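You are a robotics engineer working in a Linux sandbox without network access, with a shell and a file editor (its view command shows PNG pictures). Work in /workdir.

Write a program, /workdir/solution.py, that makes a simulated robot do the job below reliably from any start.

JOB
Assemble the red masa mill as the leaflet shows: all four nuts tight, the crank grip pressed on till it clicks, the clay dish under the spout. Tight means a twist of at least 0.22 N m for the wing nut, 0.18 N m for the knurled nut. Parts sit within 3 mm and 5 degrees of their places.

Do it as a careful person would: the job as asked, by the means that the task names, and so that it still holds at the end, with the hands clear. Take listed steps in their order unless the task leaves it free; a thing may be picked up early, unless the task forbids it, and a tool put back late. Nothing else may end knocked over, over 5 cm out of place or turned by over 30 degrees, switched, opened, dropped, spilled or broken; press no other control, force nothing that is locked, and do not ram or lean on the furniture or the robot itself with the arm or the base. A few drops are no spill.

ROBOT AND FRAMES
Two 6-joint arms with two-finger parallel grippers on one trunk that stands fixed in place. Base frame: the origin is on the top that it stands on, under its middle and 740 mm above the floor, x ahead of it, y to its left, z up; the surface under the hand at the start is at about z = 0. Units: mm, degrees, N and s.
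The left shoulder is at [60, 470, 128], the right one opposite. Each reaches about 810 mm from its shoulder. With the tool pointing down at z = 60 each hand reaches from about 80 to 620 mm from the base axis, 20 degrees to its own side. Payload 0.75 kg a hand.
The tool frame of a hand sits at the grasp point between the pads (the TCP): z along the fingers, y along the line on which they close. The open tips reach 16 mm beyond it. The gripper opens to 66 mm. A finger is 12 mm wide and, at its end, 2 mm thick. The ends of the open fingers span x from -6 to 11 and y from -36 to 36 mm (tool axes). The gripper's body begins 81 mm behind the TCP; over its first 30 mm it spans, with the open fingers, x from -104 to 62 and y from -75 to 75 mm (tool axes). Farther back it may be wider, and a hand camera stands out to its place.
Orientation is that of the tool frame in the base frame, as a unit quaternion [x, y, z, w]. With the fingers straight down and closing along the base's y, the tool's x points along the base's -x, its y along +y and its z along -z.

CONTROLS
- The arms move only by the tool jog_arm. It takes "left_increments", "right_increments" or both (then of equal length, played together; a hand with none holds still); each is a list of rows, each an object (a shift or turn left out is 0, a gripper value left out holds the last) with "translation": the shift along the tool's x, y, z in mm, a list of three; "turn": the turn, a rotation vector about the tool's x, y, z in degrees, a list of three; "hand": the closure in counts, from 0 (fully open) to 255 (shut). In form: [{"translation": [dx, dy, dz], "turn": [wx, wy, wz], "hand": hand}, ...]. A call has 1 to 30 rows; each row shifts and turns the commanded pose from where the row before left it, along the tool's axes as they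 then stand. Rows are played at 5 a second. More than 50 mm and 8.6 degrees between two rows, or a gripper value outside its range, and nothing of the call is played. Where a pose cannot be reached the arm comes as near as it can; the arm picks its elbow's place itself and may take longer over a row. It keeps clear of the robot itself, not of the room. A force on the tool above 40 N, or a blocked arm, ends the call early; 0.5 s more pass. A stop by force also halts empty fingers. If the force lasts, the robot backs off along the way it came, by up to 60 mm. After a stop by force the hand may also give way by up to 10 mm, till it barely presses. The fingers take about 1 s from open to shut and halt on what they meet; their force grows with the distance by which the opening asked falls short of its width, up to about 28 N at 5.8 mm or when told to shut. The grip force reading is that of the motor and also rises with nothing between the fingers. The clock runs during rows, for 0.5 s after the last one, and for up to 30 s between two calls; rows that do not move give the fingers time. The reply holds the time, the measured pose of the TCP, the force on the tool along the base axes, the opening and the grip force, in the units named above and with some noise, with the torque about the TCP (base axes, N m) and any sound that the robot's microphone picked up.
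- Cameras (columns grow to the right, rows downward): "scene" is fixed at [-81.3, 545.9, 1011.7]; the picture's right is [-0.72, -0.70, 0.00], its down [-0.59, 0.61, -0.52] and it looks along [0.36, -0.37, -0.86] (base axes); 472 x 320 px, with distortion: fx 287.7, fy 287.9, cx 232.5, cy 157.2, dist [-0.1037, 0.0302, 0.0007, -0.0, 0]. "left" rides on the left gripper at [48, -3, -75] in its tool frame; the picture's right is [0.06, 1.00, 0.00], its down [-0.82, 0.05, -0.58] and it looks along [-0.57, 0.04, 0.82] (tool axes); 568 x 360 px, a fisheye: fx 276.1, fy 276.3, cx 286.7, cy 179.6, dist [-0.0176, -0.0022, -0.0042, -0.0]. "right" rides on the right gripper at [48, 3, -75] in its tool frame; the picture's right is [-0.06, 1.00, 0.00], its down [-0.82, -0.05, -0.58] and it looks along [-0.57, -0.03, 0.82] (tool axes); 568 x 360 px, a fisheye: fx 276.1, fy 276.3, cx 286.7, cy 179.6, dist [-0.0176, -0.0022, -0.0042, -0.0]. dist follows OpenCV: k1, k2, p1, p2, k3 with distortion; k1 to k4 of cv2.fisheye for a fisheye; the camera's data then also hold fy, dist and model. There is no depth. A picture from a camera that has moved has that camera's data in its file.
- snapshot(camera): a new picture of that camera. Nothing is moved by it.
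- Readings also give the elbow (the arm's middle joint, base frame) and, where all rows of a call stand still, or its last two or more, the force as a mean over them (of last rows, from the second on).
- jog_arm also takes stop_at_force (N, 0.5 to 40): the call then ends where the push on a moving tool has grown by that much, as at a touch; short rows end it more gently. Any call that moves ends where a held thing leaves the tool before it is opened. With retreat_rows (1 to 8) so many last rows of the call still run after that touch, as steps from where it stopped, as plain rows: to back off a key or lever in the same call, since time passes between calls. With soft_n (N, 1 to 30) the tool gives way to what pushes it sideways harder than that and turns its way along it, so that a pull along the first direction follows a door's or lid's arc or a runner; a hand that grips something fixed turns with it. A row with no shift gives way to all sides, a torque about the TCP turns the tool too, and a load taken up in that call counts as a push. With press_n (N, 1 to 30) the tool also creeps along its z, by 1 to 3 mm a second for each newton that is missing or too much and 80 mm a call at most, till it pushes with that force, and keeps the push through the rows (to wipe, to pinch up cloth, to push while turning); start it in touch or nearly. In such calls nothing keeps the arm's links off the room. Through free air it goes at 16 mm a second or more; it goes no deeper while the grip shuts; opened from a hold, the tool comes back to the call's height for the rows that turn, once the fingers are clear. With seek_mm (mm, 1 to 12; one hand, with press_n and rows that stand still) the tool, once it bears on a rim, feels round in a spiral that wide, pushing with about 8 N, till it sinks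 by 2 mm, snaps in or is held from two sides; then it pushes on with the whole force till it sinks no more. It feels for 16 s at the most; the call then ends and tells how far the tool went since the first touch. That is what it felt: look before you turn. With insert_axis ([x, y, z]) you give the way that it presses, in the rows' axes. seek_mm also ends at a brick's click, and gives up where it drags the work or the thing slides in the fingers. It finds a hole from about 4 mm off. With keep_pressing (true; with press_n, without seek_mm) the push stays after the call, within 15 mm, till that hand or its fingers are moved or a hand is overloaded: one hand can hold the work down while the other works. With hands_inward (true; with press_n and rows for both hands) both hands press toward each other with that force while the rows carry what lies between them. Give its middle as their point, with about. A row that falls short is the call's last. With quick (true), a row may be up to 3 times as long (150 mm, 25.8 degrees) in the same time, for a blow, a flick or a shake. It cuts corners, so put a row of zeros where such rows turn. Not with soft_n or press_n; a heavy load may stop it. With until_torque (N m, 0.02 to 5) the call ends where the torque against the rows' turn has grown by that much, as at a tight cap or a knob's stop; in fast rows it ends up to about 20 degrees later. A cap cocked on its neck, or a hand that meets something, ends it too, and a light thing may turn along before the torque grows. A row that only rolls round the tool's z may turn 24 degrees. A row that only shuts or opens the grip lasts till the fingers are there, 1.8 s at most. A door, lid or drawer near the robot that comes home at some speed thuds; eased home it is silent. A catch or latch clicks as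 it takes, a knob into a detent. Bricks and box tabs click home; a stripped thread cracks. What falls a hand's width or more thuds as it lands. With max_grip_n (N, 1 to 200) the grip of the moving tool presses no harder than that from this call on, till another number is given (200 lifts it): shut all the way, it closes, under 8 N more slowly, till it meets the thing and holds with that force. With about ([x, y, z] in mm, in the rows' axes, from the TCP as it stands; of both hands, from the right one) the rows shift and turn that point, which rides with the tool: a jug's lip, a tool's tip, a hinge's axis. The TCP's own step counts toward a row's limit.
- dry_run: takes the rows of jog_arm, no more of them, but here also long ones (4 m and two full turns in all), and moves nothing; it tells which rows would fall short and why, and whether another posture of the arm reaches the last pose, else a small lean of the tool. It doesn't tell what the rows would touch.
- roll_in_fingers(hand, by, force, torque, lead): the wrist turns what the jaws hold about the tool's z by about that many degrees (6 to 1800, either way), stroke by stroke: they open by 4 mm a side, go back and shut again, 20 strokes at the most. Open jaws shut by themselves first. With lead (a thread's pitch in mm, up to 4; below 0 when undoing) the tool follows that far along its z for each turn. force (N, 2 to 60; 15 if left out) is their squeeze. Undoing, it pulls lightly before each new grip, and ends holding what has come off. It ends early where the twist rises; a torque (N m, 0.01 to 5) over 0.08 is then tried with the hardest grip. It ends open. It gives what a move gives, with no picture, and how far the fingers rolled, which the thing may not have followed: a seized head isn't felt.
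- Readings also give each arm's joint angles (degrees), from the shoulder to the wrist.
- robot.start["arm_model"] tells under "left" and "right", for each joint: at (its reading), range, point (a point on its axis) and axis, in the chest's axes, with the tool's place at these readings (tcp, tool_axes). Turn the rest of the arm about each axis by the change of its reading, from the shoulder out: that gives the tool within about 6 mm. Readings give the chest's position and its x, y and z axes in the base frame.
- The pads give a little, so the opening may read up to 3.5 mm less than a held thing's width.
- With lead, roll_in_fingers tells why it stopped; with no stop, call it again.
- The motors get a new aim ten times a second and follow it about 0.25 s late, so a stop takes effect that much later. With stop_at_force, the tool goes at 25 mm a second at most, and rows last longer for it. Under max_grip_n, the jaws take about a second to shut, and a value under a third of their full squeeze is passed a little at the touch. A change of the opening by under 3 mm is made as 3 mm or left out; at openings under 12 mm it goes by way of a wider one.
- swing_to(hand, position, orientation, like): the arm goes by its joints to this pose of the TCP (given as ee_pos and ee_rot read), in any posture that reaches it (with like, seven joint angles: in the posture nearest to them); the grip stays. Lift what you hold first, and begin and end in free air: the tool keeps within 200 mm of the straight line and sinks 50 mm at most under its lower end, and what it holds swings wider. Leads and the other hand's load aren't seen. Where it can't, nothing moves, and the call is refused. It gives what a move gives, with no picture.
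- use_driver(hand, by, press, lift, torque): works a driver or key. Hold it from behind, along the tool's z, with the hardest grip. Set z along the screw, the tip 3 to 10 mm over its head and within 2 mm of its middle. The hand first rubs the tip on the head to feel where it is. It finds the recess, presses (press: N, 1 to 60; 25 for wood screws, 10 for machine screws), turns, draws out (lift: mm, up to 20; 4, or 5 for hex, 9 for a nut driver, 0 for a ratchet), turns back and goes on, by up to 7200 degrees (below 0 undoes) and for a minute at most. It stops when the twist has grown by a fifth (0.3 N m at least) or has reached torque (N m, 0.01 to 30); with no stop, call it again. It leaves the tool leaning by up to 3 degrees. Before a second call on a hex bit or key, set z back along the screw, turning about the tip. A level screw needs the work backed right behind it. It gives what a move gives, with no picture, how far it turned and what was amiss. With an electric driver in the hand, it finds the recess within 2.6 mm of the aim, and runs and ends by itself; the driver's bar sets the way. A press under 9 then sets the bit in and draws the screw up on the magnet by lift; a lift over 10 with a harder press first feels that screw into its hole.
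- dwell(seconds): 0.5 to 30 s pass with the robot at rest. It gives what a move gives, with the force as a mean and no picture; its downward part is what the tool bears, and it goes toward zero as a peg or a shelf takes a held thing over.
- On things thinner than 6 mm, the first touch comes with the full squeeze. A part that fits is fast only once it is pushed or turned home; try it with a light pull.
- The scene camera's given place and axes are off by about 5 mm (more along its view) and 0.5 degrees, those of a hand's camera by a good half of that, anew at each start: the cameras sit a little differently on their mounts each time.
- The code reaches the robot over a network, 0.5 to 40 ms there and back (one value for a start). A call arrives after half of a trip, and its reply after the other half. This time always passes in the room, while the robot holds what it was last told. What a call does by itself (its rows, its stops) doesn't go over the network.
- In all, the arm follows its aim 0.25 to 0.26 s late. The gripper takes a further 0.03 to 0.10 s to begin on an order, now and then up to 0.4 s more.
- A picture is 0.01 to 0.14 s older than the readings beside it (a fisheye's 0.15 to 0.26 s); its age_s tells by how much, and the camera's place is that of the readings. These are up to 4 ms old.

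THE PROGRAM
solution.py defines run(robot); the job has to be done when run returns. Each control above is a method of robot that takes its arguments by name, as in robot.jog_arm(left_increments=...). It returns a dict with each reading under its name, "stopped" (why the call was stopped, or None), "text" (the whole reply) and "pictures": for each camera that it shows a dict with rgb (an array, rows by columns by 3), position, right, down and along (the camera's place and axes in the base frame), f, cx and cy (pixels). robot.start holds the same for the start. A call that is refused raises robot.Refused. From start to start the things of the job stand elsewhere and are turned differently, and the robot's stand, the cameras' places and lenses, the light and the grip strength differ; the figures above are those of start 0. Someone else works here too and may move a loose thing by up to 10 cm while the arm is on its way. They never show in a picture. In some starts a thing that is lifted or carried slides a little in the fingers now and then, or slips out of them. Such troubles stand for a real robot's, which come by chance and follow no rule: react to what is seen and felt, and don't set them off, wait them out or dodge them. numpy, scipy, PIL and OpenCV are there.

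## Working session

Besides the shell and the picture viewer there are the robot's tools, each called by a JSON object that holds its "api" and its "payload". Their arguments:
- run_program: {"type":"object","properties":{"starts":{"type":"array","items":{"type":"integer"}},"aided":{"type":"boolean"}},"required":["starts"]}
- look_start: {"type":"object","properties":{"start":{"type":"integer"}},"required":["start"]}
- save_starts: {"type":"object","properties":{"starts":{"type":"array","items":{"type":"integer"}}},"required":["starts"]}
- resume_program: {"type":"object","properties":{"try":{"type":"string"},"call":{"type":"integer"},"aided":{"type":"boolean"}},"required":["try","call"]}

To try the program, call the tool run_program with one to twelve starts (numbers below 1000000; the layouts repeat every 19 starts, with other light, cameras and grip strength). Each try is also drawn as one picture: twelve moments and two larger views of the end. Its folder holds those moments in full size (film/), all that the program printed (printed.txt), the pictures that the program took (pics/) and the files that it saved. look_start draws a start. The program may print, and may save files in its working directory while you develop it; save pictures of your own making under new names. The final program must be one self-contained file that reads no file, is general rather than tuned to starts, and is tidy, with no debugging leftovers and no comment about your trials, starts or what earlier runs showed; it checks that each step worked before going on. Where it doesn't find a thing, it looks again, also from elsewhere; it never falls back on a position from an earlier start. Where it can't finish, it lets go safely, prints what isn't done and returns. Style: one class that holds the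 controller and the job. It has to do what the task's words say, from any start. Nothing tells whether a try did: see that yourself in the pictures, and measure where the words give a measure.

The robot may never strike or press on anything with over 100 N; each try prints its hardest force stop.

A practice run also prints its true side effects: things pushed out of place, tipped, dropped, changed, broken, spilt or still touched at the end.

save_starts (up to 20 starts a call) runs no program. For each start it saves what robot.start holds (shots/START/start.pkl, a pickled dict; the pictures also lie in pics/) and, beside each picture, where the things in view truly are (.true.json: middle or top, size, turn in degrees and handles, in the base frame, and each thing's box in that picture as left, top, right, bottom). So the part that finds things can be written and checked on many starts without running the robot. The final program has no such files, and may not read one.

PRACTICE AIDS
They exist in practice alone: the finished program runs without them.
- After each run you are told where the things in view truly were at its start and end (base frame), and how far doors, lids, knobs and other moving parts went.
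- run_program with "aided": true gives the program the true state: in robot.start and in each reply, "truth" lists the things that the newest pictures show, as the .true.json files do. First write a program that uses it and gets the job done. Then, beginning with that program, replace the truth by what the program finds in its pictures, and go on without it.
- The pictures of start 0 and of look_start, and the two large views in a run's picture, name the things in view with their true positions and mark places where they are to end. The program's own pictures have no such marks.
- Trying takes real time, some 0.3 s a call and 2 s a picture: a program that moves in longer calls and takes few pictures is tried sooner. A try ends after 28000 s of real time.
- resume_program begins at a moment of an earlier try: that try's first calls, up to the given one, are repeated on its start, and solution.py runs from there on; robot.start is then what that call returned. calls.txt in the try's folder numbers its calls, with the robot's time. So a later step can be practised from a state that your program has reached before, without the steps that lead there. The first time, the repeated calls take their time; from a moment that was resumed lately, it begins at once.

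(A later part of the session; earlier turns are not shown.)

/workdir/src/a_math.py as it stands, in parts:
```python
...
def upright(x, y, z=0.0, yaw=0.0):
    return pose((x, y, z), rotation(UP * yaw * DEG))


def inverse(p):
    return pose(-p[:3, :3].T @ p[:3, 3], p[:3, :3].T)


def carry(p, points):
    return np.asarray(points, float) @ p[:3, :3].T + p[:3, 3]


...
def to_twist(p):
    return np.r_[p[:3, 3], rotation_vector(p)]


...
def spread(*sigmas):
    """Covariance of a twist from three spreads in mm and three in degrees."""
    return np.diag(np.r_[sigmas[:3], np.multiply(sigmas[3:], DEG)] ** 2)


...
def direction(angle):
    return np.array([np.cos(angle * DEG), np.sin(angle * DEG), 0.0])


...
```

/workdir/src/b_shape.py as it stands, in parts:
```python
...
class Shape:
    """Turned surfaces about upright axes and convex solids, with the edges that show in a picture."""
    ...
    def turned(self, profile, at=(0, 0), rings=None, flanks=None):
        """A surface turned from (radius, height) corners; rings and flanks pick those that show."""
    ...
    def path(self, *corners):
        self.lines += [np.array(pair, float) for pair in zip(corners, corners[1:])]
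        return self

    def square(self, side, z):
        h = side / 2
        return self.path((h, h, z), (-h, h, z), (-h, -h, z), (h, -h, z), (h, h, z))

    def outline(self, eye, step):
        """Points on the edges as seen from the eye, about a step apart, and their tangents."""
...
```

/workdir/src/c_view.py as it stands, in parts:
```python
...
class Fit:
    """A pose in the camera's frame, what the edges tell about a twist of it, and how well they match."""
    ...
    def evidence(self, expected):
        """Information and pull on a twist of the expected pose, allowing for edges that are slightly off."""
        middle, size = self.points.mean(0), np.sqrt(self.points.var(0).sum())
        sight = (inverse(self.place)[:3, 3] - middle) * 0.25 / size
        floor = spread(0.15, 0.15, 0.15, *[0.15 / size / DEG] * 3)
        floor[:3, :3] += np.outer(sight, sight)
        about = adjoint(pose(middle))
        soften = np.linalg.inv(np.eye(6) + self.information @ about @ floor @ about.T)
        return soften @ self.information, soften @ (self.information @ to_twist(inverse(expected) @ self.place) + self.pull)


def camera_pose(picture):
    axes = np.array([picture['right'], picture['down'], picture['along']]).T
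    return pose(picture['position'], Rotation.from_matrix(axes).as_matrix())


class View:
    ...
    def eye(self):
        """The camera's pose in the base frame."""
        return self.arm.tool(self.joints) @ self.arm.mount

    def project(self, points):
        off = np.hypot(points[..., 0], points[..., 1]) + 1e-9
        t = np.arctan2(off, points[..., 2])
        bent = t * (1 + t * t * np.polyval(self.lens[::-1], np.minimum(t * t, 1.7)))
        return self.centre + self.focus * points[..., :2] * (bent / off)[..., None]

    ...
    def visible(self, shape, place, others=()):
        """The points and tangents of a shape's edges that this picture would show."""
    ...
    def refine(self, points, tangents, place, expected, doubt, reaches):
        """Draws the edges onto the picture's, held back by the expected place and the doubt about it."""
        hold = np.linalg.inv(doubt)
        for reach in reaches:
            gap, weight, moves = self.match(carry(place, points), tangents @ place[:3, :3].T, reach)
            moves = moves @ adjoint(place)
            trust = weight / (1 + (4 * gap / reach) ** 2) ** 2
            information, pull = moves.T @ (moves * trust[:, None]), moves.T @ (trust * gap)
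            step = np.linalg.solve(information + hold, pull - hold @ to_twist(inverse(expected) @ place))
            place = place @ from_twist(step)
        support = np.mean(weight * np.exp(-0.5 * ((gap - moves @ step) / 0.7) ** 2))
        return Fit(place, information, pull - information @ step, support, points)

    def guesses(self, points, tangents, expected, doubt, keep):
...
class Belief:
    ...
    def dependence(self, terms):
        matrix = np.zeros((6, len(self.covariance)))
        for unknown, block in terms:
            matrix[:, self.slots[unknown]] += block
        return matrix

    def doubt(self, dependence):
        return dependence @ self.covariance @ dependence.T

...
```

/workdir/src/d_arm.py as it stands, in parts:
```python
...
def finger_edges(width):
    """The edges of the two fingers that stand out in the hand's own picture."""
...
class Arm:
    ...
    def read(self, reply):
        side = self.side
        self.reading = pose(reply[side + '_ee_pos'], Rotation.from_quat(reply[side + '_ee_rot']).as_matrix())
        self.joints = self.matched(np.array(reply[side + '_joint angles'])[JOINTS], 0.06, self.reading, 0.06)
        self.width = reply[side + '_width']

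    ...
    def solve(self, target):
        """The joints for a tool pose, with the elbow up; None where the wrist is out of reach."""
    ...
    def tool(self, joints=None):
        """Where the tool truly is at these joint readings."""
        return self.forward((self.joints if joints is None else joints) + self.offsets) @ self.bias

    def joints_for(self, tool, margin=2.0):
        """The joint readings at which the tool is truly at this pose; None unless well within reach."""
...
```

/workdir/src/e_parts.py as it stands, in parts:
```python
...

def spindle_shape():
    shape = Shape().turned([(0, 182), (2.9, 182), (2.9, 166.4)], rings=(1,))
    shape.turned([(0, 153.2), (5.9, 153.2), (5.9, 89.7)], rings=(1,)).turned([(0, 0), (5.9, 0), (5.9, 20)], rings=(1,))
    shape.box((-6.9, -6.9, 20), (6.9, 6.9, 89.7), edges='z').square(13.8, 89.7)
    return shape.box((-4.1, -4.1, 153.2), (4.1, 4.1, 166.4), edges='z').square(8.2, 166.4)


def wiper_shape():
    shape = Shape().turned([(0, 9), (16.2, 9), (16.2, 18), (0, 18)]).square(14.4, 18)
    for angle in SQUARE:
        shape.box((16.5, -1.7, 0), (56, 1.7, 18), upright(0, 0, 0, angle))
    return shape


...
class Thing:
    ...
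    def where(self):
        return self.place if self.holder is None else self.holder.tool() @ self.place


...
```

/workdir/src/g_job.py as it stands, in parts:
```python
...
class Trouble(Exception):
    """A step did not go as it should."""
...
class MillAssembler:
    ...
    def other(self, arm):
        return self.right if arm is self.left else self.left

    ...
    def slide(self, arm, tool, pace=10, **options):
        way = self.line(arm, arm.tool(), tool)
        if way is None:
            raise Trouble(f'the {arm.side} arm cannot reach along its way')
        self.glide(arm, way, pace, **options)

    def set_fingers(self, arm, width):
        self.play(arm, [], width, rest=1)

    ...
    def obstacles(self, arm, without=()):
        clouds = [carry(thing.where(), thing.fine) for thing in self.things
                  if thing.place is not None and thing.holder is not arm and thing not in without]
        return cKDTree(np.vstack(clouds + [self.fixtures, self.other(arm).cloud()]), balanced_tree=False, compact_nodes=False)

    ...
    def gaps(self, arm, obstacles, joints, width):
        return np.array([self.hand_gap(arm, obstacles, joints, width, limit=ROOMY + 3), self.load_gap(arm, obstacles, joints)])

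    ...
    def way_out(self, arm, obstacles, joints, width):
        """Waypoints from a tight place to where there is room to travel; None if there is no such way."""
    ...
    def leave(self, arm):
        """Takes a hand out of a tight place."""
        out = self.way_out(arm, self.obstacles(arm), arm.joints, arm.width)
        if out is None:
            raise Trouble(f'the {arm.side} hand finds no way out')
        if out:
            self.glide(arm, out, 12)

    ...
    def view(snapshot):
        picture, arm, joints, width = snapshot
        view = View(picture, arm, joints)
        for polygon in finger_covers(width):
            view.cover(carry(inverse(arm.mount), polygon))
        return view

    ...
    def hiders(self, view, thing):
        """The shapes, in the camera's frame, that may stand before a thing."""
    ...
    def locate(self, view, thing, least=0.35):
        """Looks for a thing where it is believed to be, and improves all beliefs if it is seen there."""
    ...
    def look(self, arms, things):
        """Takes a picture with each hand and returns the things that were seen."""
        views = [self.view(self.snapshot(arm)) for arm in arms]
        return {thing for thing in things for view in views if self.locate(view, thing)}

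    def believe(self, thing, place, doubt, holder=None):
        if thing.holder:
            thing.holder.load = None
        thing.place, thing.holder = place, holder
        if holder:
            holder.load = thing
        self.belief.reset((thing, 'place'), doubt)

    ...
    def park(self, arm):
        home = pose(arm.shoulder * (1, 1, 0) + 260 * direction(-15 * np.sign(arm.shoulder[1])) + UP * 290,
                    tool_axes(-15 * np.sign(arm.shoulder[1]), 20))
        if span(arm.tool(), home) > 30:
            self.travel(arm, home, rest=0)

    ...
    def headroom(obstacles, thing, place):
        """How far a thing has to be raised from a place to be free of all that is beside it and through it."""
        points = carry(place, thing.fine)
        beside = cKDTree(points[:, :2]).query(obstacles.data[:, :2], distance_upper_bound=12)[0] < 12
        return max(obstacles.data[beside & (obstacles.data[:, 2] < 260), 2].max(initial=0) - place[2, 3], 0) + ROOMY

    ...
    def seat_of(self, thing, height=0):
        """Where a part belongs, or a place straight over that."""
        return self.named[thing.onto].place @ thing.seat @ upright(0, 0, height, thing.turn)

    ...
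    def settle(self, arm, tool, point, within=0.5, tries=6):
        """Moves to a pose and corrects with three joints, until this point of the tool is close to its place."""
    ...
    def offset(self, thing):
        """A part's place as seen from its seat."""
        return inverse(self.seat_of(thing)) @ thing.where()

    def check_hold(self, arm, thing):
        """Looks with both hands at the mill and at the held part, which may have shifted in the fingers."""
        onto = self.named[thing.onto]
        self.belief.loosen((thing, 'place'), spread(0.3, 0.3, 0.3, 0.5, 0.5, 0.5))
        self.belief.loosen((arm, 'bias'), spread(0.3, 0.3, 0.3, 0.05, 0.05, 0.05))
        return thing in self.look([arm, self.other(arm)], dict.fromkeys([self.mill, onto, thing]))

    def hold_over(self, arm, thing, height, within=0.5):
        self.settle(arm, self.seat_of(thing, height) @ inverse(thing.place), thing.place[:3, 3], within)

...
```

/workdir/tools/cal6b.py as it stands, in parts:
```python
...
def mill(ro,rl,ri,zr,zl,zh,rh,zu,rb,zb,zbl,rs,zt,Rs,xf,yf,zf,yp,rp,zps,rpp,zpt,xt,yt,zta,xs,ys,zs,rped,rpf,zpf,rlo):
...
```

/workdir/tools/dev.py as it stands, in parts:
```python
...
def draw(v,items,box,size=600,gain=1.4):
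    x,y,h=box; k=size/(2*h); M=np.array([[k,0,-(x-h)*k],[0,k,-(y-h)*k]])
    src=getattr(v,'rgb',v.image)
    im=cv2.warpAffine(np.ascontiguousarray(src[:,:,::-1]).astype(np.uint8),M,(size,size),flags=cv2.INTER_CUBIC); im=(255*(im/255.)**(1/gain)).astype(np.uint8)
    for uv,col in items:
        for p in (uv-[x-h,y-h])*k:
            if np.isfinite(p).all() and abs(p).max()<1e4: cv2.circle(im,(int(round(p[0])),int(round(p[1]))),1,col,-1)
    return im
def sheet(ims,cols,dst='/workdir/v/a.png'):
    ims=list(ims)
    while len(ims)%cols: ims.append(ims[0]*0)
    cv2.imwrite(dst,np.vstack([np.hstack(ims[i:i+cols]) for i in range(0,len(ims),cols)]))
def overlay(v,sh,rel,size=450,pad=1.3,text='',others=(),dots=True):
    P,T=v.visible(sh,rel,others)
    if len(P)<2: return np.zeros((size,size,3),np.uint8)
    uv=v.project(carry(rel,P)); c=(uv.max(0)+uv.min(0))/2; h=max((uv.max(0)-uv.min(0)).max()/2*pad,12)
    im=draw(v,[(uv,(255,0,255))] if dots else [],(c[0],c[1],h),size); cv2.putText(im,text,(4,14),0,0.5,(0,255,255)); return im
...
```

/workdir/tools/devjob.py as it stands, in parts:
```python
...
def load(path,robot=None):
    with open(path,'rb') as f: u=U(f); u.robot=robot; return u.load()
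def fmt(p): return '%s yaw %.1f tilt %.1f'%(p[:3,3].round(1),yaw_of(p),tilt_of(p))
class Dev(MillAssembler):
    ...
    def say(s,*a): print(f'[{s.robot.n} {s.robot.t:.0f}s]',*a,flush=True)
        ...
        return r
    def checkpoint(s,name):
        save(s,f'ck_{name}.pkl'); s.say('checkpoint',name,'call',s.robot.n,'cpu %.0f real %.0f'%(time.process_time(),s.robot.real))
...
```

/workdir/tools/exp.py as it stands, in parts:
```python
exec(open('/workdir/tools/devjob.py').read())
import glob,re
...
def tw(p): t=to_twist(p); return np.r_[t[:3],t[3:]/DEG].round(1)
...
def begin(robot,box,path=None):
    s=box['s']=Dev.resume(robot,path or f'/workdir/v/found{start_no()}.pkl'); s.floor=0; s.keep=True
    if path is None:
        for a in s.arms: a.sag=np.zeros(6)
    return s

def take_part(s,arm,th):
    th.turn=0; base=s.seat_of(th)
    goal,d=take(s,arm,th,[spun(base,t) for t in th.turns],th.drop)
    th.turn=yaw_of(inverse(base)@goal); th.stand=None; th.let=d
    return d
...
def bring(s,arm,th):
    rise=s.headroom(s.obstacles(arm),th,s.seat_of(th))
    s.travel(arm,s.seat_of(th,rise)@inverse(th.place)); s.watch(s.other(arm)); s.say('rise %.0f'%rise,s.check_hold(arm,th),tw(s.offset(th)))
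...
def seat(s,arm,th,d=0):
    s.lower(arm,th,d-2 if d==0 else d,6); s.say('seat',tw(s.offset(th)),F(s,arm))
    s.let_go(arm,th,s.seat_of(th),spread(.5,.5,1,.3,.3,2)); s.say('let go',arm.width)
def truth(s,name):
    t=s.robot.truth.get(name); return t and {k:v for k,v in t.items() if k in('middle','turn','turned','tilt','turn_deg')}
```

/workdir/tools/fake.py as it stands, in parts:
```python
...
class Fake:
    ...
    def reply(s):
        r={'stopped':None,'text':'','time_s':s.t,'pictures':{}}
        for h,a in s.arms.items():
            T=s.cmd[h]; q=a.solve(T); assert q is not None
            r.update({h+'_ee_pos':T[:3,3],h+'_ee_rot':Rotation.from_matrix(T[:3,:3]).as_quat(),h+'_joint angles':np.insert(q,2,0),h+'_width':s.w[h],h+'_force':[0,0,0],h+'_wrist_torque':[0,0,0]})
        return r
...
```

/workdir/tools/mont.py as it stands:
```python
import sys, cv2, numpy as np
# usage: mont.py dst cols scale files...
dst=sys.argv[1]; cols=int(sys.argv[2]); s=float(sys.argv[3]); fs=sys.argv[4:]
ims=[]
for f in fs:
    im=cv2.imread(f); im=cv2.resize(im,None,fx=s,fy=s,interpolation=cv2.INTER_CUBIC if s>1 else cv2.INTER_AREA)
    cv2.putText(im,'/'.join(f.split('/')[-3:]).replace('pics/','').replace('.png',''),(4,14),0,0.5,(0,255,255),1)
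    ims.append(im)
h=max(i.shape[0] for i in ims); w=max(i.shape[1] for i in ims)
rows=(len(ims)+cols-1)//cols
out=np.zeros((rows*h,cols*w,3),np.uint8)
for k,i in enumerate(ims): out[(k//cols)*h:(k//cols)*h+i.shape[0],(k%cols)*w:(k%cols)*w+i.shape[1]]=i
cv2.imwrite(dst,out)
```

View /workdir/v/a.png

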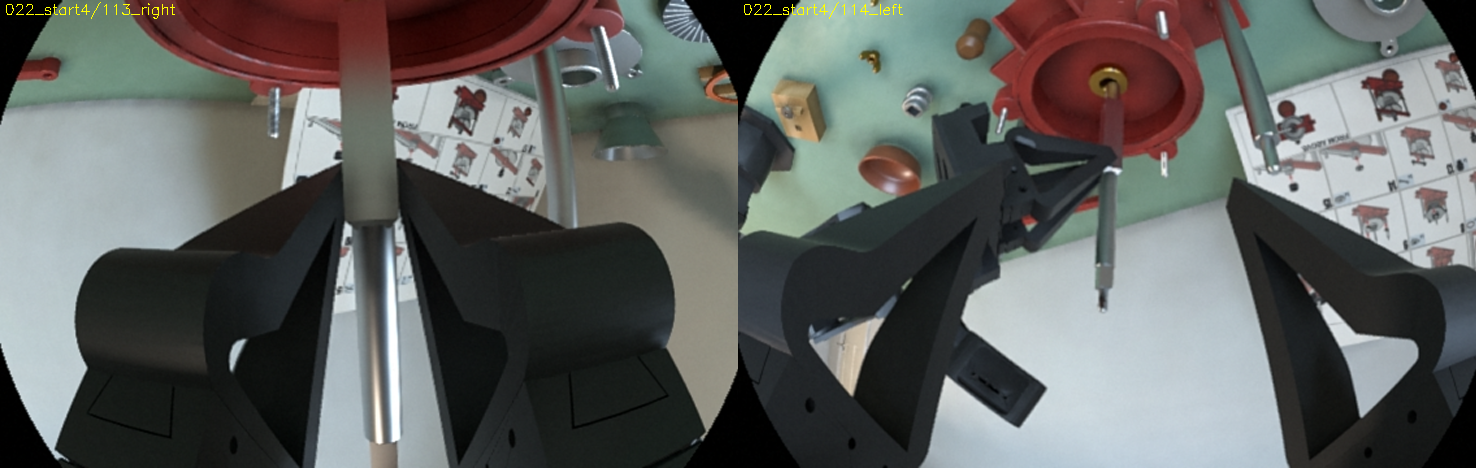

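```bash
cd /workdir; cat >> tools/exp.py <<'EOF'
def load_view(s,path):
    import json
    p=json.load(open(path[:-4]+'.json')); p['rgb']=cv2.imread(path)[:,:,::-1]
    arm=s.left if 'left' in path.split('/')[-1] else s.right
    reading=camera_pose(p)@inverse(arm.given_mount); j=arm.solve(reading)
    return s.view((p,arm,j,arm.width)),j
EOF
cat > /tmp/a.py <<'EOF'
exec(open('/workdir/tools/exp.py').read())
s=load('/workdir/runs/022_start4/fail.pkl')
L,R=s.arms; th=s.named['spindle']
vr,R.joints=load_view(s,'/workdir/runs/022_start4/pics/113_right.png'); vl,_=load_view(s,'/workdir/runs/022_start4/pics/114_left.png')
print(tw(s.offset(th)))
ims=[]
for v in (vr,vl):
    rel=inverse(v.eye())@th.where(); ims+= [overlay(v,th.shape,rel,600,1.15,others=s.hiders(v,th)),overlay(v,th.shape,rel,600,1.15,others=s.hiders(v,th),dots=False)]
sheet(ims,2)
EOF
python /tmp/a.py
```

```text
[-1.5 -0.1 22.9  0.2  0.3  0.2]
```

View /workdir/v/a.png

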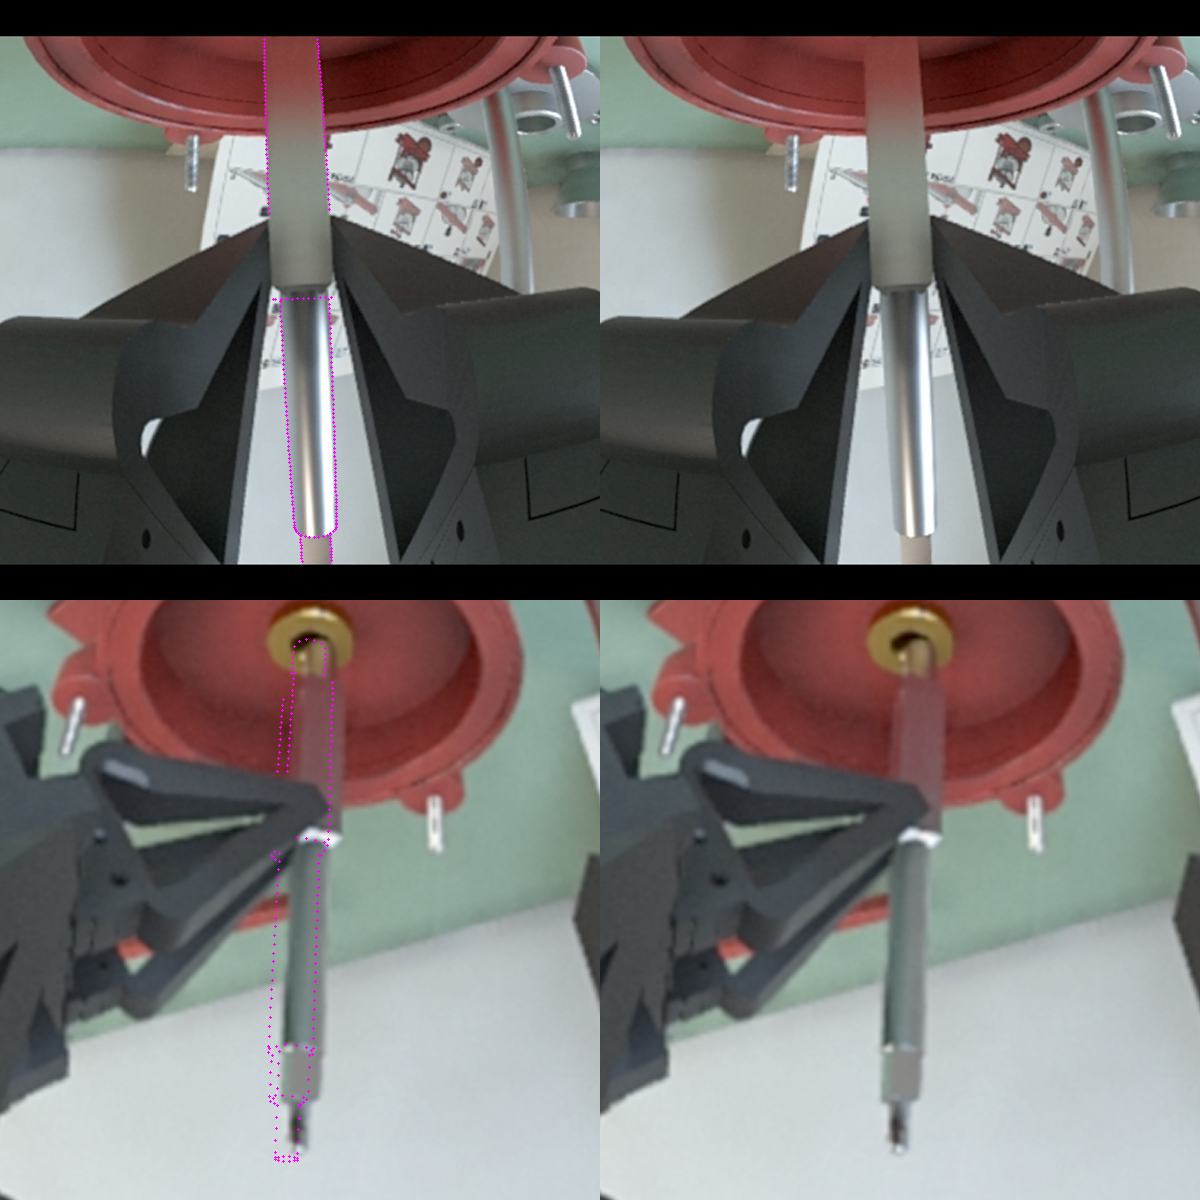

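```bash
cd /workdir; python - <<'EOF'
p='src/c_view.py'; s=open(p).read()
s=s.replace("""        support = np.mean(weight * np.exp(-0.5 * ((gap - moves @ step) / 0.7) ** 2))
        return Fit(place, information, pull - information @ step, support, points)
""","""        gap = gap - moves @ step
        outward = np.clip((points - points.mean(0)) / (points.std(0) + 0.5), -1.5, 1.5) * moves[:, :3]
        moves = np.c_[moves, outward[:, :2].sum(1), outward[:, 2]]
        information, pull = moves.T @ (moves * trust[:, None]), moves.T @ (trust * gap)
        swelling = information[:6, 6:] @ np.linalg.inv(information[6:, 6:] + np.eye(2) / 0.15 ** 2)
        return Fit(place, information[:6, :6] - swelling @ information[6:, :6], pull[:6] - swelling @ pull[6:],
                   np.mean(weight * np.exp(-0.5 * (gap / 0.7) ** 2)), points)
""")
s=s.replace('''        """Draws the edges onto the picture's, held back by the expected place and the doubt about it."""''','''        """Draws the edges onto the picture's, held back by the expected place and the doubt about it.

        The shape may be a little wider or taller than its model, so its size in the picture counts for less."""''')
s=s.replace("""        sight = (inverse(self.place)[:3, 3] - middle) * 0.25 / size
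        floor = spread(0.15, 0.15, 0.15, *[0.15 / size / DEG] * 3)
        floor[:3, :3] += np.outer(sight, sight)
""","""        sight = (inverse(self.place)[:3, 3] - middle) * 0.2 / size
        floor = spread(0.15, 0.15, 0.15, *[0.15 / size / DEG] * 3)
        floor[:3, :3] += np.outer(sight, sight)
""")
open(p,'w').write(s)
p='src/e_parts.py'; s=open(p).read()
a=s.index("def spindle_shape"); b=s.index("def wiper_shape")
s=s[:a]+'''def spindle_shape():
    shape = Shape().turned([(0, 182), (2.9, 182), (2.9, 166.4)], rings=(1,))
    shape.turned([(0, 153.2), (6, 153.2), (6, 90)], rings=(1,)).turned([(0, 0), (6, 0), (6, 20)], rings=(1,))
    shape.box((-7, -7, 20), (7, 7, 87.5), edges='z').square(14, 87.5)
    return shape.box((-4.1, -4.1, 153.2), (4.1, 4.1, 166.4), edges='z').square(8.2, 166.4)


'''+s[b:]
open(p,'w').write(s)
EOF
cat > /tmp/a.py <<'EOF'
exec(open('/workdir/tools/exp.py').read())
s=load('/workdir/runs/022_start4/fail.pkl'); s.keep=False; s.log=print
L,R=s.arms; th=s.named['spindle']; th.shape=spindle_shape()
vr,R.joints=load_view(s,'/workdir/runs/022_start4/pics/113_right.png'); vl,_=load_view(s,'/workdir/runs/022_start4/pics/114_left.png')
s.believe(th,th.place,spread(2,2,2,2,2,3),R)
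for v in (vr,vl,vr,vl):
    s.locate(v,th); print(tw(s.offset(th)),np.sqrt(np.diag(s.belief.doubt(s.dependence(vl,th)))))
ims=[]
for v in (vr,vl):
    rel=inverse(v.eye())@th.where()
    P=np.array([(0,0,z) for z in (10,88,160)])
    for p in P:
        c=v.project(carry(rel,[p]))[0]; pts,_=v.visible(th.shape,rel,s.hiders(v,th)); ims.append(draw(v,[(v.project(carry(rel,pts)),(255,0,255))],(c[0],c[1],30 if v is vl else 60),400))
sheet(ims,3)
EOF
python /tmp/a.py
```

```text
fit 0 r spindle OK sup 0.64 n 249 sur 1.6 d [ 0.1  0.4 -1.2  2.9 -0.3 -0.5] dist 132
[-1.5  0.2 21.7  3.   0.1 -0.3] [0.53 1.56 0.44 0.01 0.   0.02]
fit 0 l spindle OK sup 0.46 n 180 sur 4.6 d [ 0.1 -4.1 -0.  -2.8 -0.1  0.1] dist 302
[-1.4 -3.6 21.6  0.5  0.  -0.1] [0.49 0.4  0.35 0.   0.   0.02]
fit 0 r spindle OK sup 0.59 n 240 sur 0.7 d [-0.   0.1  0.1  0.1  0.  -0.2] dist 134
[-1.4 -3.4 21.6  0.6  0.  -0.3] [0.42 0.39 0.34 0.   0.   0.01]
fit 0 l spindle OK sup 0.47 n 181 sur 1.1 d [ 0.  -0.5 -0.1 -0.3 -0.   0. ] dist 302
[-1.4 -3.8 21.6  0.4  0.  -0.2] [0.41 0.3  0.3  0.   0.   0.01]
```

View /workdir/v/a.png

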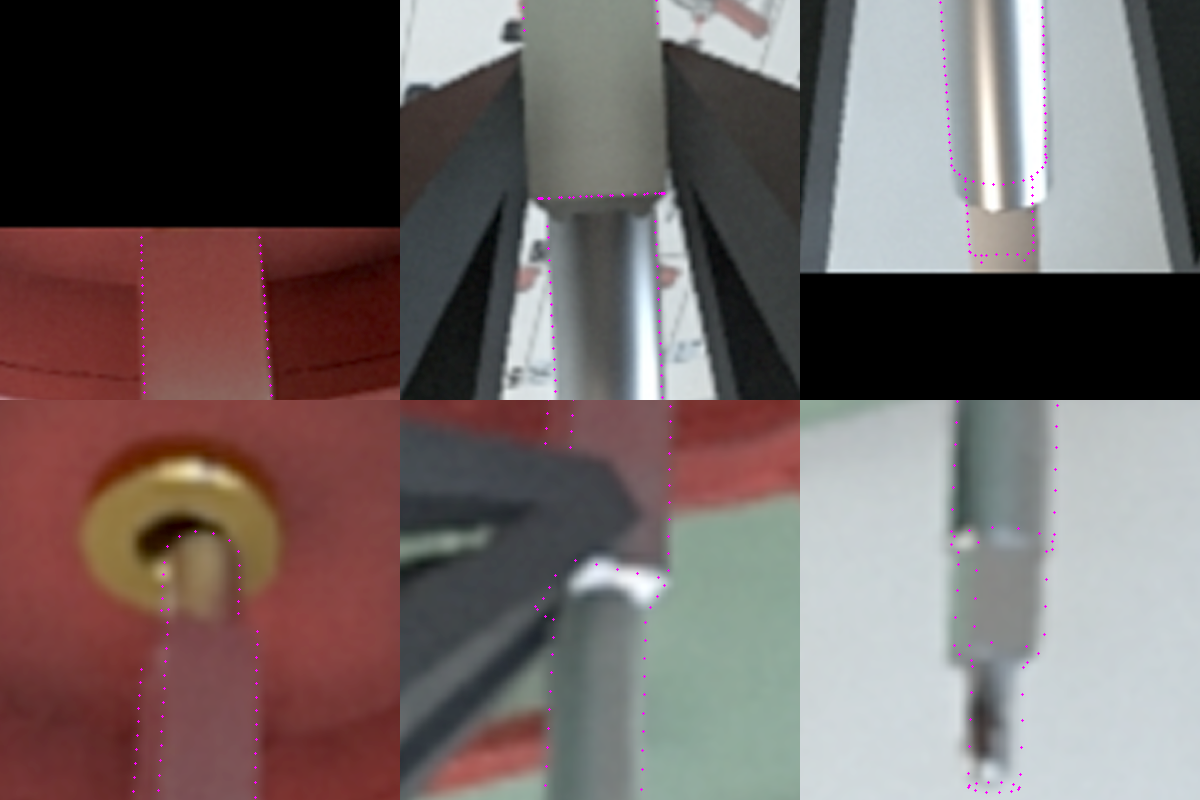

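```bash
cd /workdir; cat > /tmp/a.py <<'EOF'
exec(open('/workdir/tools/exp.py').read())
s=load('/workdir/runs/022_start4/fail.pkl'); s.keep=False; s.log=print
L,R=s.arms; th=s.named['spindle']; th.shape=spindle_shape()
vr,R.joints=load_view(s,'/workdir/runs/022_start4/pics/113_right.png'); vl,_=load_view(s,'/workdir/runs/022_start4/pics/114_left.png')
print('bias',tw(R.bias),tw(L.bias),'offs',R.offsets,L.offsets,'mount',tw(inverse(R.given_mount)@R.mount),tw(inverse(L.given_mount)@L.mount))
rel=inverse(vl.eye())@R.tool()
pts,_=finger_edges(R.width).outline(np.zeros(3),1.5)
c=vl.project(carry(rel,[(0,0,-15)]))[0]
ims=[draw(vl,[(vl.project(carry(rel,pts)),(255,0,255))],(c[0],c[1],60),600,2)]
ims.append(draw(vr,[(vr.project(carry(inverse(R.mount),pts)),(255,0,255))],(284,200,110),600,2))
for v in (vr,vl):
    ims.append(overlay(v,s.mill.shape,inverse(v.eye())@s.mill.place,600,1.0,others=s.hiders(v,s.mill)))
sheet(ims,2)
EOF
python /tmp/a.py
```

```text
bias [-1.6 -0.4 -0.   0.  -0.2  0.2] [ 0.5 -0.4  0.1 -0.1  0.1 -0. ] offs [ 0.82  0.23 -0.28 -1.38 -0.17  0.34] [ 1.01  0.35 -0.11 -3.89  0.61  0.19] mount [-1.7 -1.3 -0.3 -0.2  0.5  0.3] [-1.4 -3.4  1.  -0.1  0.1 -0.2]
```

View /workdir/v/a.png

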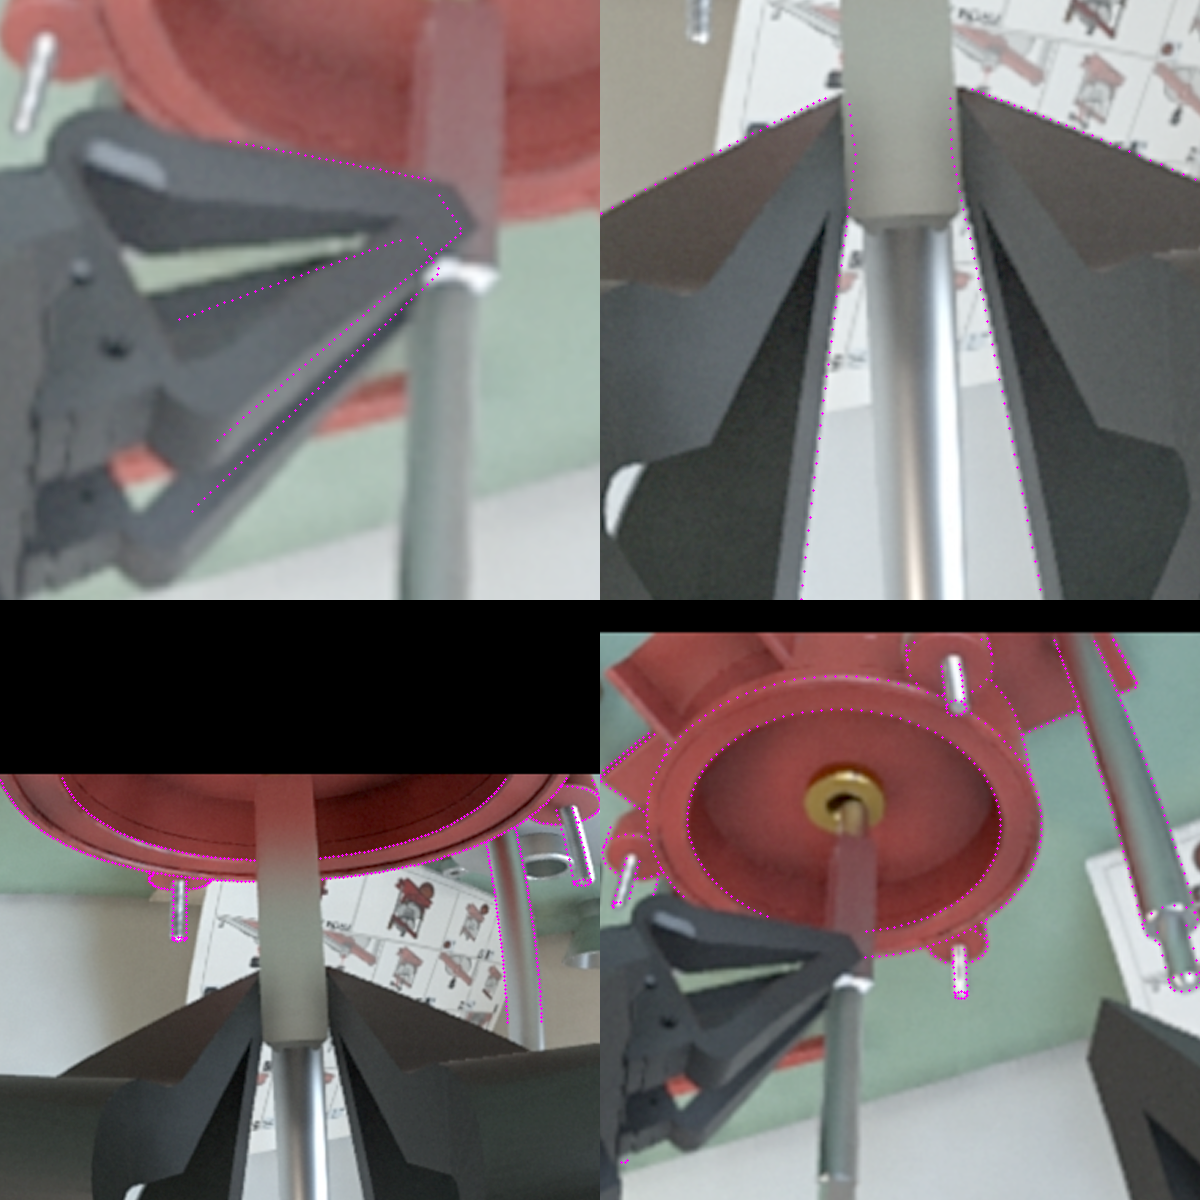

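```bash
cd /workdir; python - <<'EOF'
p='src/c_view.py'; s=open(p).read()
s=s.replace("""        information, pull = moves.T @ (moves * trust[:, None]), moves.T @ (trust * gap)
        swelling = information[:6, 6:] @ np.linalg.inv(information[6:, 6:] + np.eye(2) / 0.15 ** 2)
""","""        trust = trust / (1 + len(points) / 200)
        information, pull = moves.T @ (moves * trust[:, None]), moves.T @ (trust * gap)
        swelling = information[:6, 6:] @ np.linalg.inv(information[6:, 6:] + np.diag(0.15 + points.std(0)[1:] / 200) ** 2)
""")
s=s.replace("np.diag(0.15 + points.std(0)[1:] / 200) ** 2","np.diag((0.15 + points.std(0)[1:] / 200) ** -2)")
open(p,'w').write(s)
p='src/g_job.py'; s=open(p).read()
a=s.index("    def hold_over(self")
s=s[:a]+'''    def hold_over(self, arm, thing, height, within=0.5, aside=(0, 0)):
        self.settle(arm, self.seat_of(thing, height) @ upright(*aside) @ inverse(thing.place), thing.place[:3, 3], within)

    def lower(self, arm, thing, height, pace=4, aside=(0, 0)):
        """Lowers a held part towards a height over its seat, and returns the height that it gets to."""
        self.slide(arm, self.seat_of(thing, height) @ upright(*aside) @ inverse(thing.place), pace, rest=1, lead=np.zeros(6))
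        return self.offset(thing)[2, 3]

    def enter(self, arm, thing, gate):
        """Feels a held part into a narrow fit, trying farther and farther from where the cameras put it."""
        for attempt in range(20):
            aside = 0.8 * np.sqrt(attempt) * direction(137.5 * attempt)[:2]
            if attempt % 4 == 0:
                self.hold_over(arm, thing, gate + 5, 1.0)
                self.check_hold(arm, thing)
            self.hold_over(arm, thing, gate + 4, aside=aside)
            if self.lower(arm, thing, gate - 7, aside=aside) < gate - 3:
                return
            self.lower(arm, thing, gate + 4, aside=aside)
        raise Trouble(f'the {thing.name} does not go in')

    def let_go(self, arm, thing, place, doubt):
        self.set_fingers(arm, min(arm.width + 8, OPEN))
        self.believe(thing, place, doubt)
'''
open(p,'w').write(s)
p='tools/devjob.py'; s=open(p).read()
s=s.replace("    def checkpoint(s,name):","""    def lower(s,arm,th,height,*a,**k):
        b=s.offset(th); r=super().lower(arm,th,height,*a,**k); t=lambda p:np.r_[to_twist(p)[:3],to_twist(p)[3:]/DEG].round(1)
        if height<b[2,3]: s.say('  lower',round(height,1),t(b),'->',t(s.offset(th)),np.array(s.reply[arm.side+'_force']))
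        return r
    def checkpoint(s,name):""")
open(p,'w').write(s)
EOF
cat > solution.py <<'EOF'
exec(open('/workdir/tools/exp.py').read(),globals())
@guard
def run(robot,box):
    s=begin(robot,box,'/workdir/runs/022_start4/ck_bush.pkl')
    L,R=s.arms
    for name,arm in (('spindle',R),('wiper',L),('grinding plate',L),('worm',L)):
        th=s.named[name]; s.park(s.other(arm)); d=take_part(s,arm,th); bring(s,arm,th)
        for g in th.gates: s.enter(arm,th,g)
        seat(s,arm,th,d); s.park(arm); s.say('look',len(s.look([s.other(arm)],[s.mill,th])),tw(s.offset(th)))
        s.checkpoint(name.split()[-1])
EOF
```

```text
(no output)
```

{"api": "resume_program", "payload": {"try": "022_start4", "call": 71}}

```text
start 4: the program ran to its end; ended at 362 s after 158 calls; force stops 0; side effects: none; picture: runs/023_start4/film.png
truly, at the start (base frame, mm): bronze bush middle [342.0, -54.0, 11.0], turned -79.0 degrees; mill spindle middle [166.0, -300.0, 98.0], turned -64.0 degrees; masa wiper middle [247.0, 170.0, 9.0], turned -13.0 degrees; grinding plate middle [284.0, 328.0, 12.0], turned -93.0 degrees; corn hopper middle [456.0, 579.0, 35.0], turned -81.0 degrees; feed worm middle [304.0, -121.0, 17.0], turned -96.0 degrees; ring gasket middle [243.0, 505.0, 16.0], turned -89.0 degrees; upper plate middle [452.0, 352.0, 15.0], turned -90.0 degrees; bearing bridge middle [616.0, -201.0, 7.0], turned -98.0 degrees; nylon bush middle [363.0, -104.0, 12.0], turned -92.0 degrees; mill crank middle [490.0, -90.0, 15.0], turned -96.0 degrees; crank washer middle [144.0, -256.0, 39.0], turned -64.0 degrees; clay dish middle [340.0, -288.0, 19.0], turned -94.0 degrees; wing nut middle [187.0, -24.0, 10.0], turned -51.0 degrees; wing nut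 middle [130.0, -29.0, 10.0], turned -34.0 degrees; wing nut middle [226.0, -111.0, 10.0], turned -18.0 degrees
truly, at the end (base frame, mm): mill spindle middle [395.0, 90.0, 140.0], turned 120.0 degrees; masa wiper middle [395.0, 90.0, 72.0], turned -57.0 degrees; grinding plate middle [395.0, 90.0, 93.0], turned -147.0 degrees; corn hopper middle [456.0, 579.0, 35.0], turned -81.0 degrees; feed worm middle [395.0, 90.0, 122.0], turned -61.0 degrees; ring gasket middle [243.0, 505.0, 16.0], turned -89.0 degrees; upper plate middle [452.0, 352.0, 15.0], turned -90.0 degrees; bearing bridge middle [616.0, -201.0, 7.0], turned -98.0 degrees; nylon bush middle [363.0, -104.0, 12.0], turned -92.0 degrees; mill crank middle [490.0, -90.0, 15.0], turned -96.0 degrees; crank washer middle [144.0, -254.0, 39.0], turned -64.0 degrees; clay dish middle [340.0, -288.0, 19.0], turned -94.0 degrees; wing nut middle [187.0, -24.0, 10.0], turned -51.0 degrees; wing nut middle [130.0, -29.0, 10.0], turned -34.0 degrees; wing nut middle [226.0, -111.0, 10.0], turned -18.0 degrees; knurled nut middle [226.0, 73.0, 9.0], turned -86.0 degrees
s] checkpoint spindle call 35 cpu 4 real 85
[35 190s] wiper left cost 26.8 20@-58 -> 20@-100 drop 28.0
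[38 194s]  seen [-0.7 -0.1 -1.4 -0.1  0.4  0.2]
[43 201s]  held w 30.8 [-0.   0.1  0.8  0.3 -0.1 -0. ]
[48 210s] rise 187 True [ -1.   -1.1 188.5  -0.9   1.9   0.1]
[58 221s]   lower 126 [  0.4   0.1 136.9  -0.    0.5   0.1] -> [ -0.3  -0.3 126.1   0.1   0.2  -0.3] [ 4.  -4.1  1.6]
[66 229s]   lower 62.7 [ 0.4 -0.2 74.2  0.2  0.1 -0.4] -> [ 0.  -1.2 64.3 -0.3 -0.  -0.4] [0.8 0.2 1.9]
[67 231s]   lower 28.0 [ 0.  -1.2 64.3 -0.3 -0.  -0.4] -> [ 0.2 -1.7 52.9 -2.   0.2  0.1] [-5.1 10.8 30.3]
[67 231s] seat [ 0.2 -1.7 52.9 -2.   0.2  0.1] [-5.1 10.8 30.3]
[68 232s] let go 38.8
[70 236s] look 2 [ 0.3 -0.3  1.   0.   0.  -0.5]
[70 236s] checkpoint wiper call 70 cpu 7 real 156
[71 240s] grinding plate left cost 1.6 -45@57 -> -45@20 drop 0.0
[73 246s]  seen [-0.8 -1.2  0.3 -0.3 -0.2 15.2]
[73 246s] grinding plate left cost 1.5 -45@73 -> -45@20 drop 0.0
[75 249s]  seen [ 0.6 -0.1  0.1 -0.2 -0.5 -0.3]
[81 257s]  held w 29.4 [ 0.3 -0.   0.2 -0.   0.  -0.6]
[85 265s] rise 169 True [ -3.    1.3 159.3   0.9   0.2   0. ]
[97 277s]   lower 117 [  0.3   0.1 127.    1.1   0.6  -0.1] -> [  0.4  -0.6 113.1   0.5   0.3  -0. ] [ 3.2 -6.3 -4.6]
[107 287s]   lower 53.7 [-0.2  0.2 64.9  0.2  0.3 -0.1] -> [-0.2 -0.7 56.5 -0.1  0.1 -0.1] [ 0.   0.  -3.6]
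[108 289s]   lower -2.0 [-0.2 -0.7 56.5 -0.1  0.1 -0.1] -> [-0.4 -0.8  2.8 -0.4 -0.2 -0.3] [-2.4  2.1  2.2]
[108 289s] seat [-0.4 -0.8  2.8 -0.4 -0.2 -0.3] [-2.4  2.1  2.2]
[109 290s] let go 37.4
[112 299s] look 2 [ 0.2 -0.1  1.1  0.1  0.  -0. ]
[112 299s] checkpoint plate call 112 cpu 13 real 254
[113 302s] worm left cost 3.0 45@-51 -> 45@-10 drop 0.0
[116 310s]  seen [-0.6 -0.7 -0.6  0.1 -0.  -0.1]
[125 321s]  held w 33.2 [-0.2  0.7 -0.1  1.2  0.7  0.4]
[129 329s] rise 145 True [  2.    0.1 144.8  -0.5  -0.1  -0.1]
[140 340s]   lower 93 [  0.3  -0.6 104.5  -0.5  -0.2   0. ] -> [-0.6  0.8 95.8 -0.   0.3  0. ] [-0.6 -0.3  2.6]
[146 347s]   lower 29.7 [ 0.2 -0.1 40.8 -0.1 -0.  -0.1] -> [-1.3  0.1 34.3 -0.1  0.7 -0. ] [-1.1 -1.4  5.2]
[154 355s]   lower 29.7 [-0.4  0.6 38.6 -0.3 -0.4 -0.3] -> [-1.8  0.5 33.5 -0.4  0.3 -0. ] [-0.4 -1.7  4.6]
[155 357s]   lower -2.0 [-1.8  0.5 33.5 -0.4  0.3 -0. ] -> [-1.1 -0.1  2.9 -0.2  0.6  0.2] [-0.3 -0.5  3.8]
[155 357s] seat [-1.1 -0.1  2.9 -0.2  0.6  0.2] [-0.3 -0.5  3.8]
[156 358s] let go 40.9
[158 362s] look 2 [-0.   0.  -0.1 -0.  -0.  -0. ]
[158 362s] checkpoint worm call 158 cpu 16 real 372
```

```bash
cd /workdir; head -20 runs/023_start4/printed.txt; grep -v "fit" runs/023_start4/log.txt | cut -c1-200| head; cat > solution.py <<'EOF'
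exec(open('/workdir/tools/exp.py').read(),globals())
@guard
def run(robot,box):
    s=begin(robot,box,'/workdir/runs/023_start4/ck_worm.pkl')
    L,R=s.arms
    for n in ('bronze bush','spindle','wiper','grinding plate','worm'): print(n,tw(inverse(s.mill.place)@s.named[n].place))
    for name,arm in (('gasket',L),('upper plate',L)):
        th=s.named[name]; s.park(s.other(arm)); d=take_part(s,arm,th); bring(s,arm,th)
        for g in th.gates: s.enter(arm,th,g)
        if not th.gates:
            s.hold_over(arm,th,d+8,1); s.check_hold(arm,th); s.hold_over(arm,th,d,0.4)
        seat(s,arm,th,d); s.leave(arm); s.say('look',len(s.look([arm,s.other(arm)],[s.mill,th])),tw(s.offset(th)),truth(s,'ring gasket'))
        s.checkpoint(name.split()[0])
EOF
```

```text
[0 135s] spindle right cost 5.2 55@-153 -> 55@35 drop 0.0
[3 144s]  seen [ 1.4  1.2 -1.1 -0.2  0.  -1.7]
[8 150s]  held w 13.3 [ 0.4  0.4  0.5  1.9 -0.2 -0.4]
[14 164s] rise 37 True [-1.9 -2.1 31.1  0.3 -0.  -0.1]
[22 171s]   lower 13 [ 0.3 -0.2 23.9 -0.3 -0.3 -0.2] -> [ 0.9 -0.4 18.8 -0.6 -0.  -0.1] [-1.3 -0.4  4.1]
[31 181s]   lower 13 [-0.7  0.1 24.5 -0.4 -0.3 -0.5] -> [ 0.6  1.  16.2 -0.4 -0.5 -0.2] [ 1.1  1.1 -0.7]
[32 183s]   lower -2.0 [ 0.6  1.  16.2 -0.4 -0.5 -0.2] -> [ 0.2  1.   0.3 -0.3 -0.3 -0.1] [-0.4  1.5  0.4]
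[32 183s] seat [ 0.2  1.   0.3 -0.3 -0.3 -0.1] [-0.4  1.5  0.4]
[33 184s] let go 21.3
[35 190s] look 2 [-0.1  0.4 -0.  -0.1 -0.  -0. ]
[35 190s] checkpoint spindle call 35 cpu 4 real 85
[35 190s] wiper left cost 26.8 20@-58 -> 20@-100 drop 28.0
[38 194s]  seen [-0.7 -0.1 -1.4 -0.1  0.4  0.2]
[43 201s]  held w 30.8 [-0.   0.1  0.8  0.3 -0.1 -0. ]
[48 210s] rise 187 True [ -1.   -1.1 188.5  -0.9   1.9   0.1]
[58 221s]   lower 126 [  0.4   0.1 136.9  -0.    0.5   0.1] -> [ -0.3  -0.3 126.1   0.1   0.2  -0.3] [ 4.  -4.1  1.6]
[66 229s]   lower 62.7 [ 0.4 -0.2 74.2  0.2  0.1 -0.4] -> [ 0.  -1.2 64.3 -0.3 -0.  -0.4] [0.8 0.2 1.9]
[67 231s]   lower 28.0 [ 0.  -1.2 64.3 -0.3 -0.  -0.4] -> [ 0.2 -1.7 52.9 -2.   0.2  0.1] [-5.1 10.8 30.3]
[67 231s] seat [ 0.2 -1.7 52.9 -2.   0.2  0.1] [-5.1 10.8 30.3]
[68 232s] let go 38.8
```

{"api": "resume_program", "payload": {"try": "023_start4", "call": 229, "aided": true}}

```text
start 4: the program ran to its end; ended at 381 s after 12 calls; force stops 0; side effects: mill gasket is still touched; picture: runs/024_start4/film.png
truly, at the start (base frame, mm): bronze bush middle [342.0, -54.0, 11.0], turned -79.0 degrees; mill spindle middle [166.0, -300.0, 98.0], turned -64.0 degrees; masa wiper middle [247.0, 170.0, 9.0], turned -13.0 degrees; grinding plate middle [284.0, 328.0, 12.0], turned -93.0 degrees; corn hopper middle [456.0, 579.0, 35.0], turned -81.0 degrees; feed worm middle [304.0, -121.0, 17.0], turned -96.0 degrees; ring gasket middle [243.0, 505.0, 16.0], turned -89.0 degrees; upper plate middle [452.0, 352.0, 15.0], turned -90.0 degrees; bearing bridge middle [616.0, -201.0, 7.0], turned -98.0 degrees; nylon bush middle [363.0, -104.0, 12.0], turned -92.0 degrees; mill crank middle [490.0, -90.0, 15.0],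 turned -96.0 degrees; crank washer middle [144.0, -256.0, 39.0], turned -64.0 degrees; clay dish middle [340.0, -288.0, 19.0], turned -94.0 degrees; wing nut middle [187.0, -24.0, 10.0], turned -51.0 degrees; wing nut middle [130.0, -29.0, 10.0], turned -34.0 degrees; wing nut middle [226.0, -111.0, 10.0], turned -18.0 degrees
truly, at the end (base frame, mm): mill spindle middle [395.0, 90.0, 140.0], turned 120.0 degrees; grinding plate middle [395.0, 90.0, 93.0], turned -147.0 degrees; corn hopper middle [456.0, 579.0, 35.0], turned -81.0 degrees; feed worm middle [395.0, 90.0, 122.0], turned -61.0 degrees; ring gasket middle [248.0, 503.0, 41.0], turned -93.0 degrees; upper plate middle [452.0, 352.0, 15.0], turned -90.0 degrees; bearing bridge middle [616.0, -201.0, 7.0], turned -98.0 degrees; nylon bush middle [363.0, -104.0, 12.0], turned -92.0 degrees; mill crank middle [490.0, -90.0, 15.0], turned -96.0 degrees; crank washer middle [144.0, -254.0, 39.0], turned -64.0 degrees; clay dish middle [340.0, -288.0, 19.0], turned -94.0 degrees; wing nut middle [187.0, -24.0, 10.0], turned -51.0 degrees; wing nut middle [130.0, -29.0, 10.0], turned -34.0 degrees; wing nut middle [226.0, -111.0, 10.0], turned -18.0 degrees; knurled nut middle [226.0, 73.0, 9.0], turned -86.0 degrees; crank grip middle [302.0, 1.0, 21.0], turned -106.0 degrees
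bronze bush [  0.2   0.   47.7   0.   -0.  180. ]
spindle [  0.   -0.4  48.7  -0.   -0.  124.4]
wiper [ 0.3 -0.5 60.7  0.1  0.1 33.8]
grinding plate [ 0.2 -0.5 78.8  0.   0.  34.5]
worm [  0.   -0.5 101.6  -0.   -0.1 124.4]
[1 366s] gasket left cost 5.4 -20@165 -> -20@90 drop 8.0
[4 372s]  seen [ 0.6 -0.1 -0.7 -0.1 -0.  -0. ]
[12 381s]  held w 7.0 [ 4.6 -1.7  0.1  0.2 -1.1 -0.2]
Traceback (most recent call last):
  File "solution.py", line 8, in run
    th=s.named[name]; s.park(s.other(arm)); d=take_part(s,arm,th); bring(s,arm,th)
                                                                   ~~~~~^^^^^^^^^^
  File "<string>", line 41, in bring
  File "/workdir/src/g_job.py", line 227, in travel
    raise Trouble(f'the {arm.side} arm finds no clear way')
<run_path>.Trouble: the left arm finds no clear way
```

```bash
cd /workdir; cat > /tmp/a.py <<'EOF'
exec(open('/workdir/tools/exp.py').read())
s=load('/workdir/runs/024_start4/fail.pkl')
L,R=s.arms; th=s.named['gasket']; ob=s.obstacles(L)
rise=s.headroom(ob,th,s.seat_of(th)); T=s.seat_of(th,rise)@inverse(th.place); j=L.joints_for(T,0); print(rise,fmt(T),j,L.joints)
print(s.gaps(L,ob,L.joints,L.width),s.gaps(L,ob,j,L.width),[(w if w is None else len(w)) for w in (s.way_out(L,ob,q,L.width) for q in (L.joints,j))])
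EOF
python /tmp/a.py; ls runs/023_start4/fits | tail -12; python tools/mont.py v/a.png 4 0.9 runs/023_start4/fits/{0035*,0070*,0112*,0158*}
```

```text
19.016933126210418 [330.1  89.6 121.4] yaw -87.1 tilt 159.0 [ 57.92  36.77  57.47  -6.51 103.18 -31.7 ] [  9.26  -8.77 138.78   2.3   69.56  -3.86]
[19.  37.6] [ 6.31 14.01] [0, 8]
0132_mill.jpg
0132_spindle.jpg
0132_worm.jpg
0133_mill.jpg
0133_spindle.jpg
0143_mill.jpg
0143_spindle.jpg
0143_worm.jpg
0144_mill.jpg
0144_spindle.jpg
0158_mill.jpg
0158_worm.jpg
```

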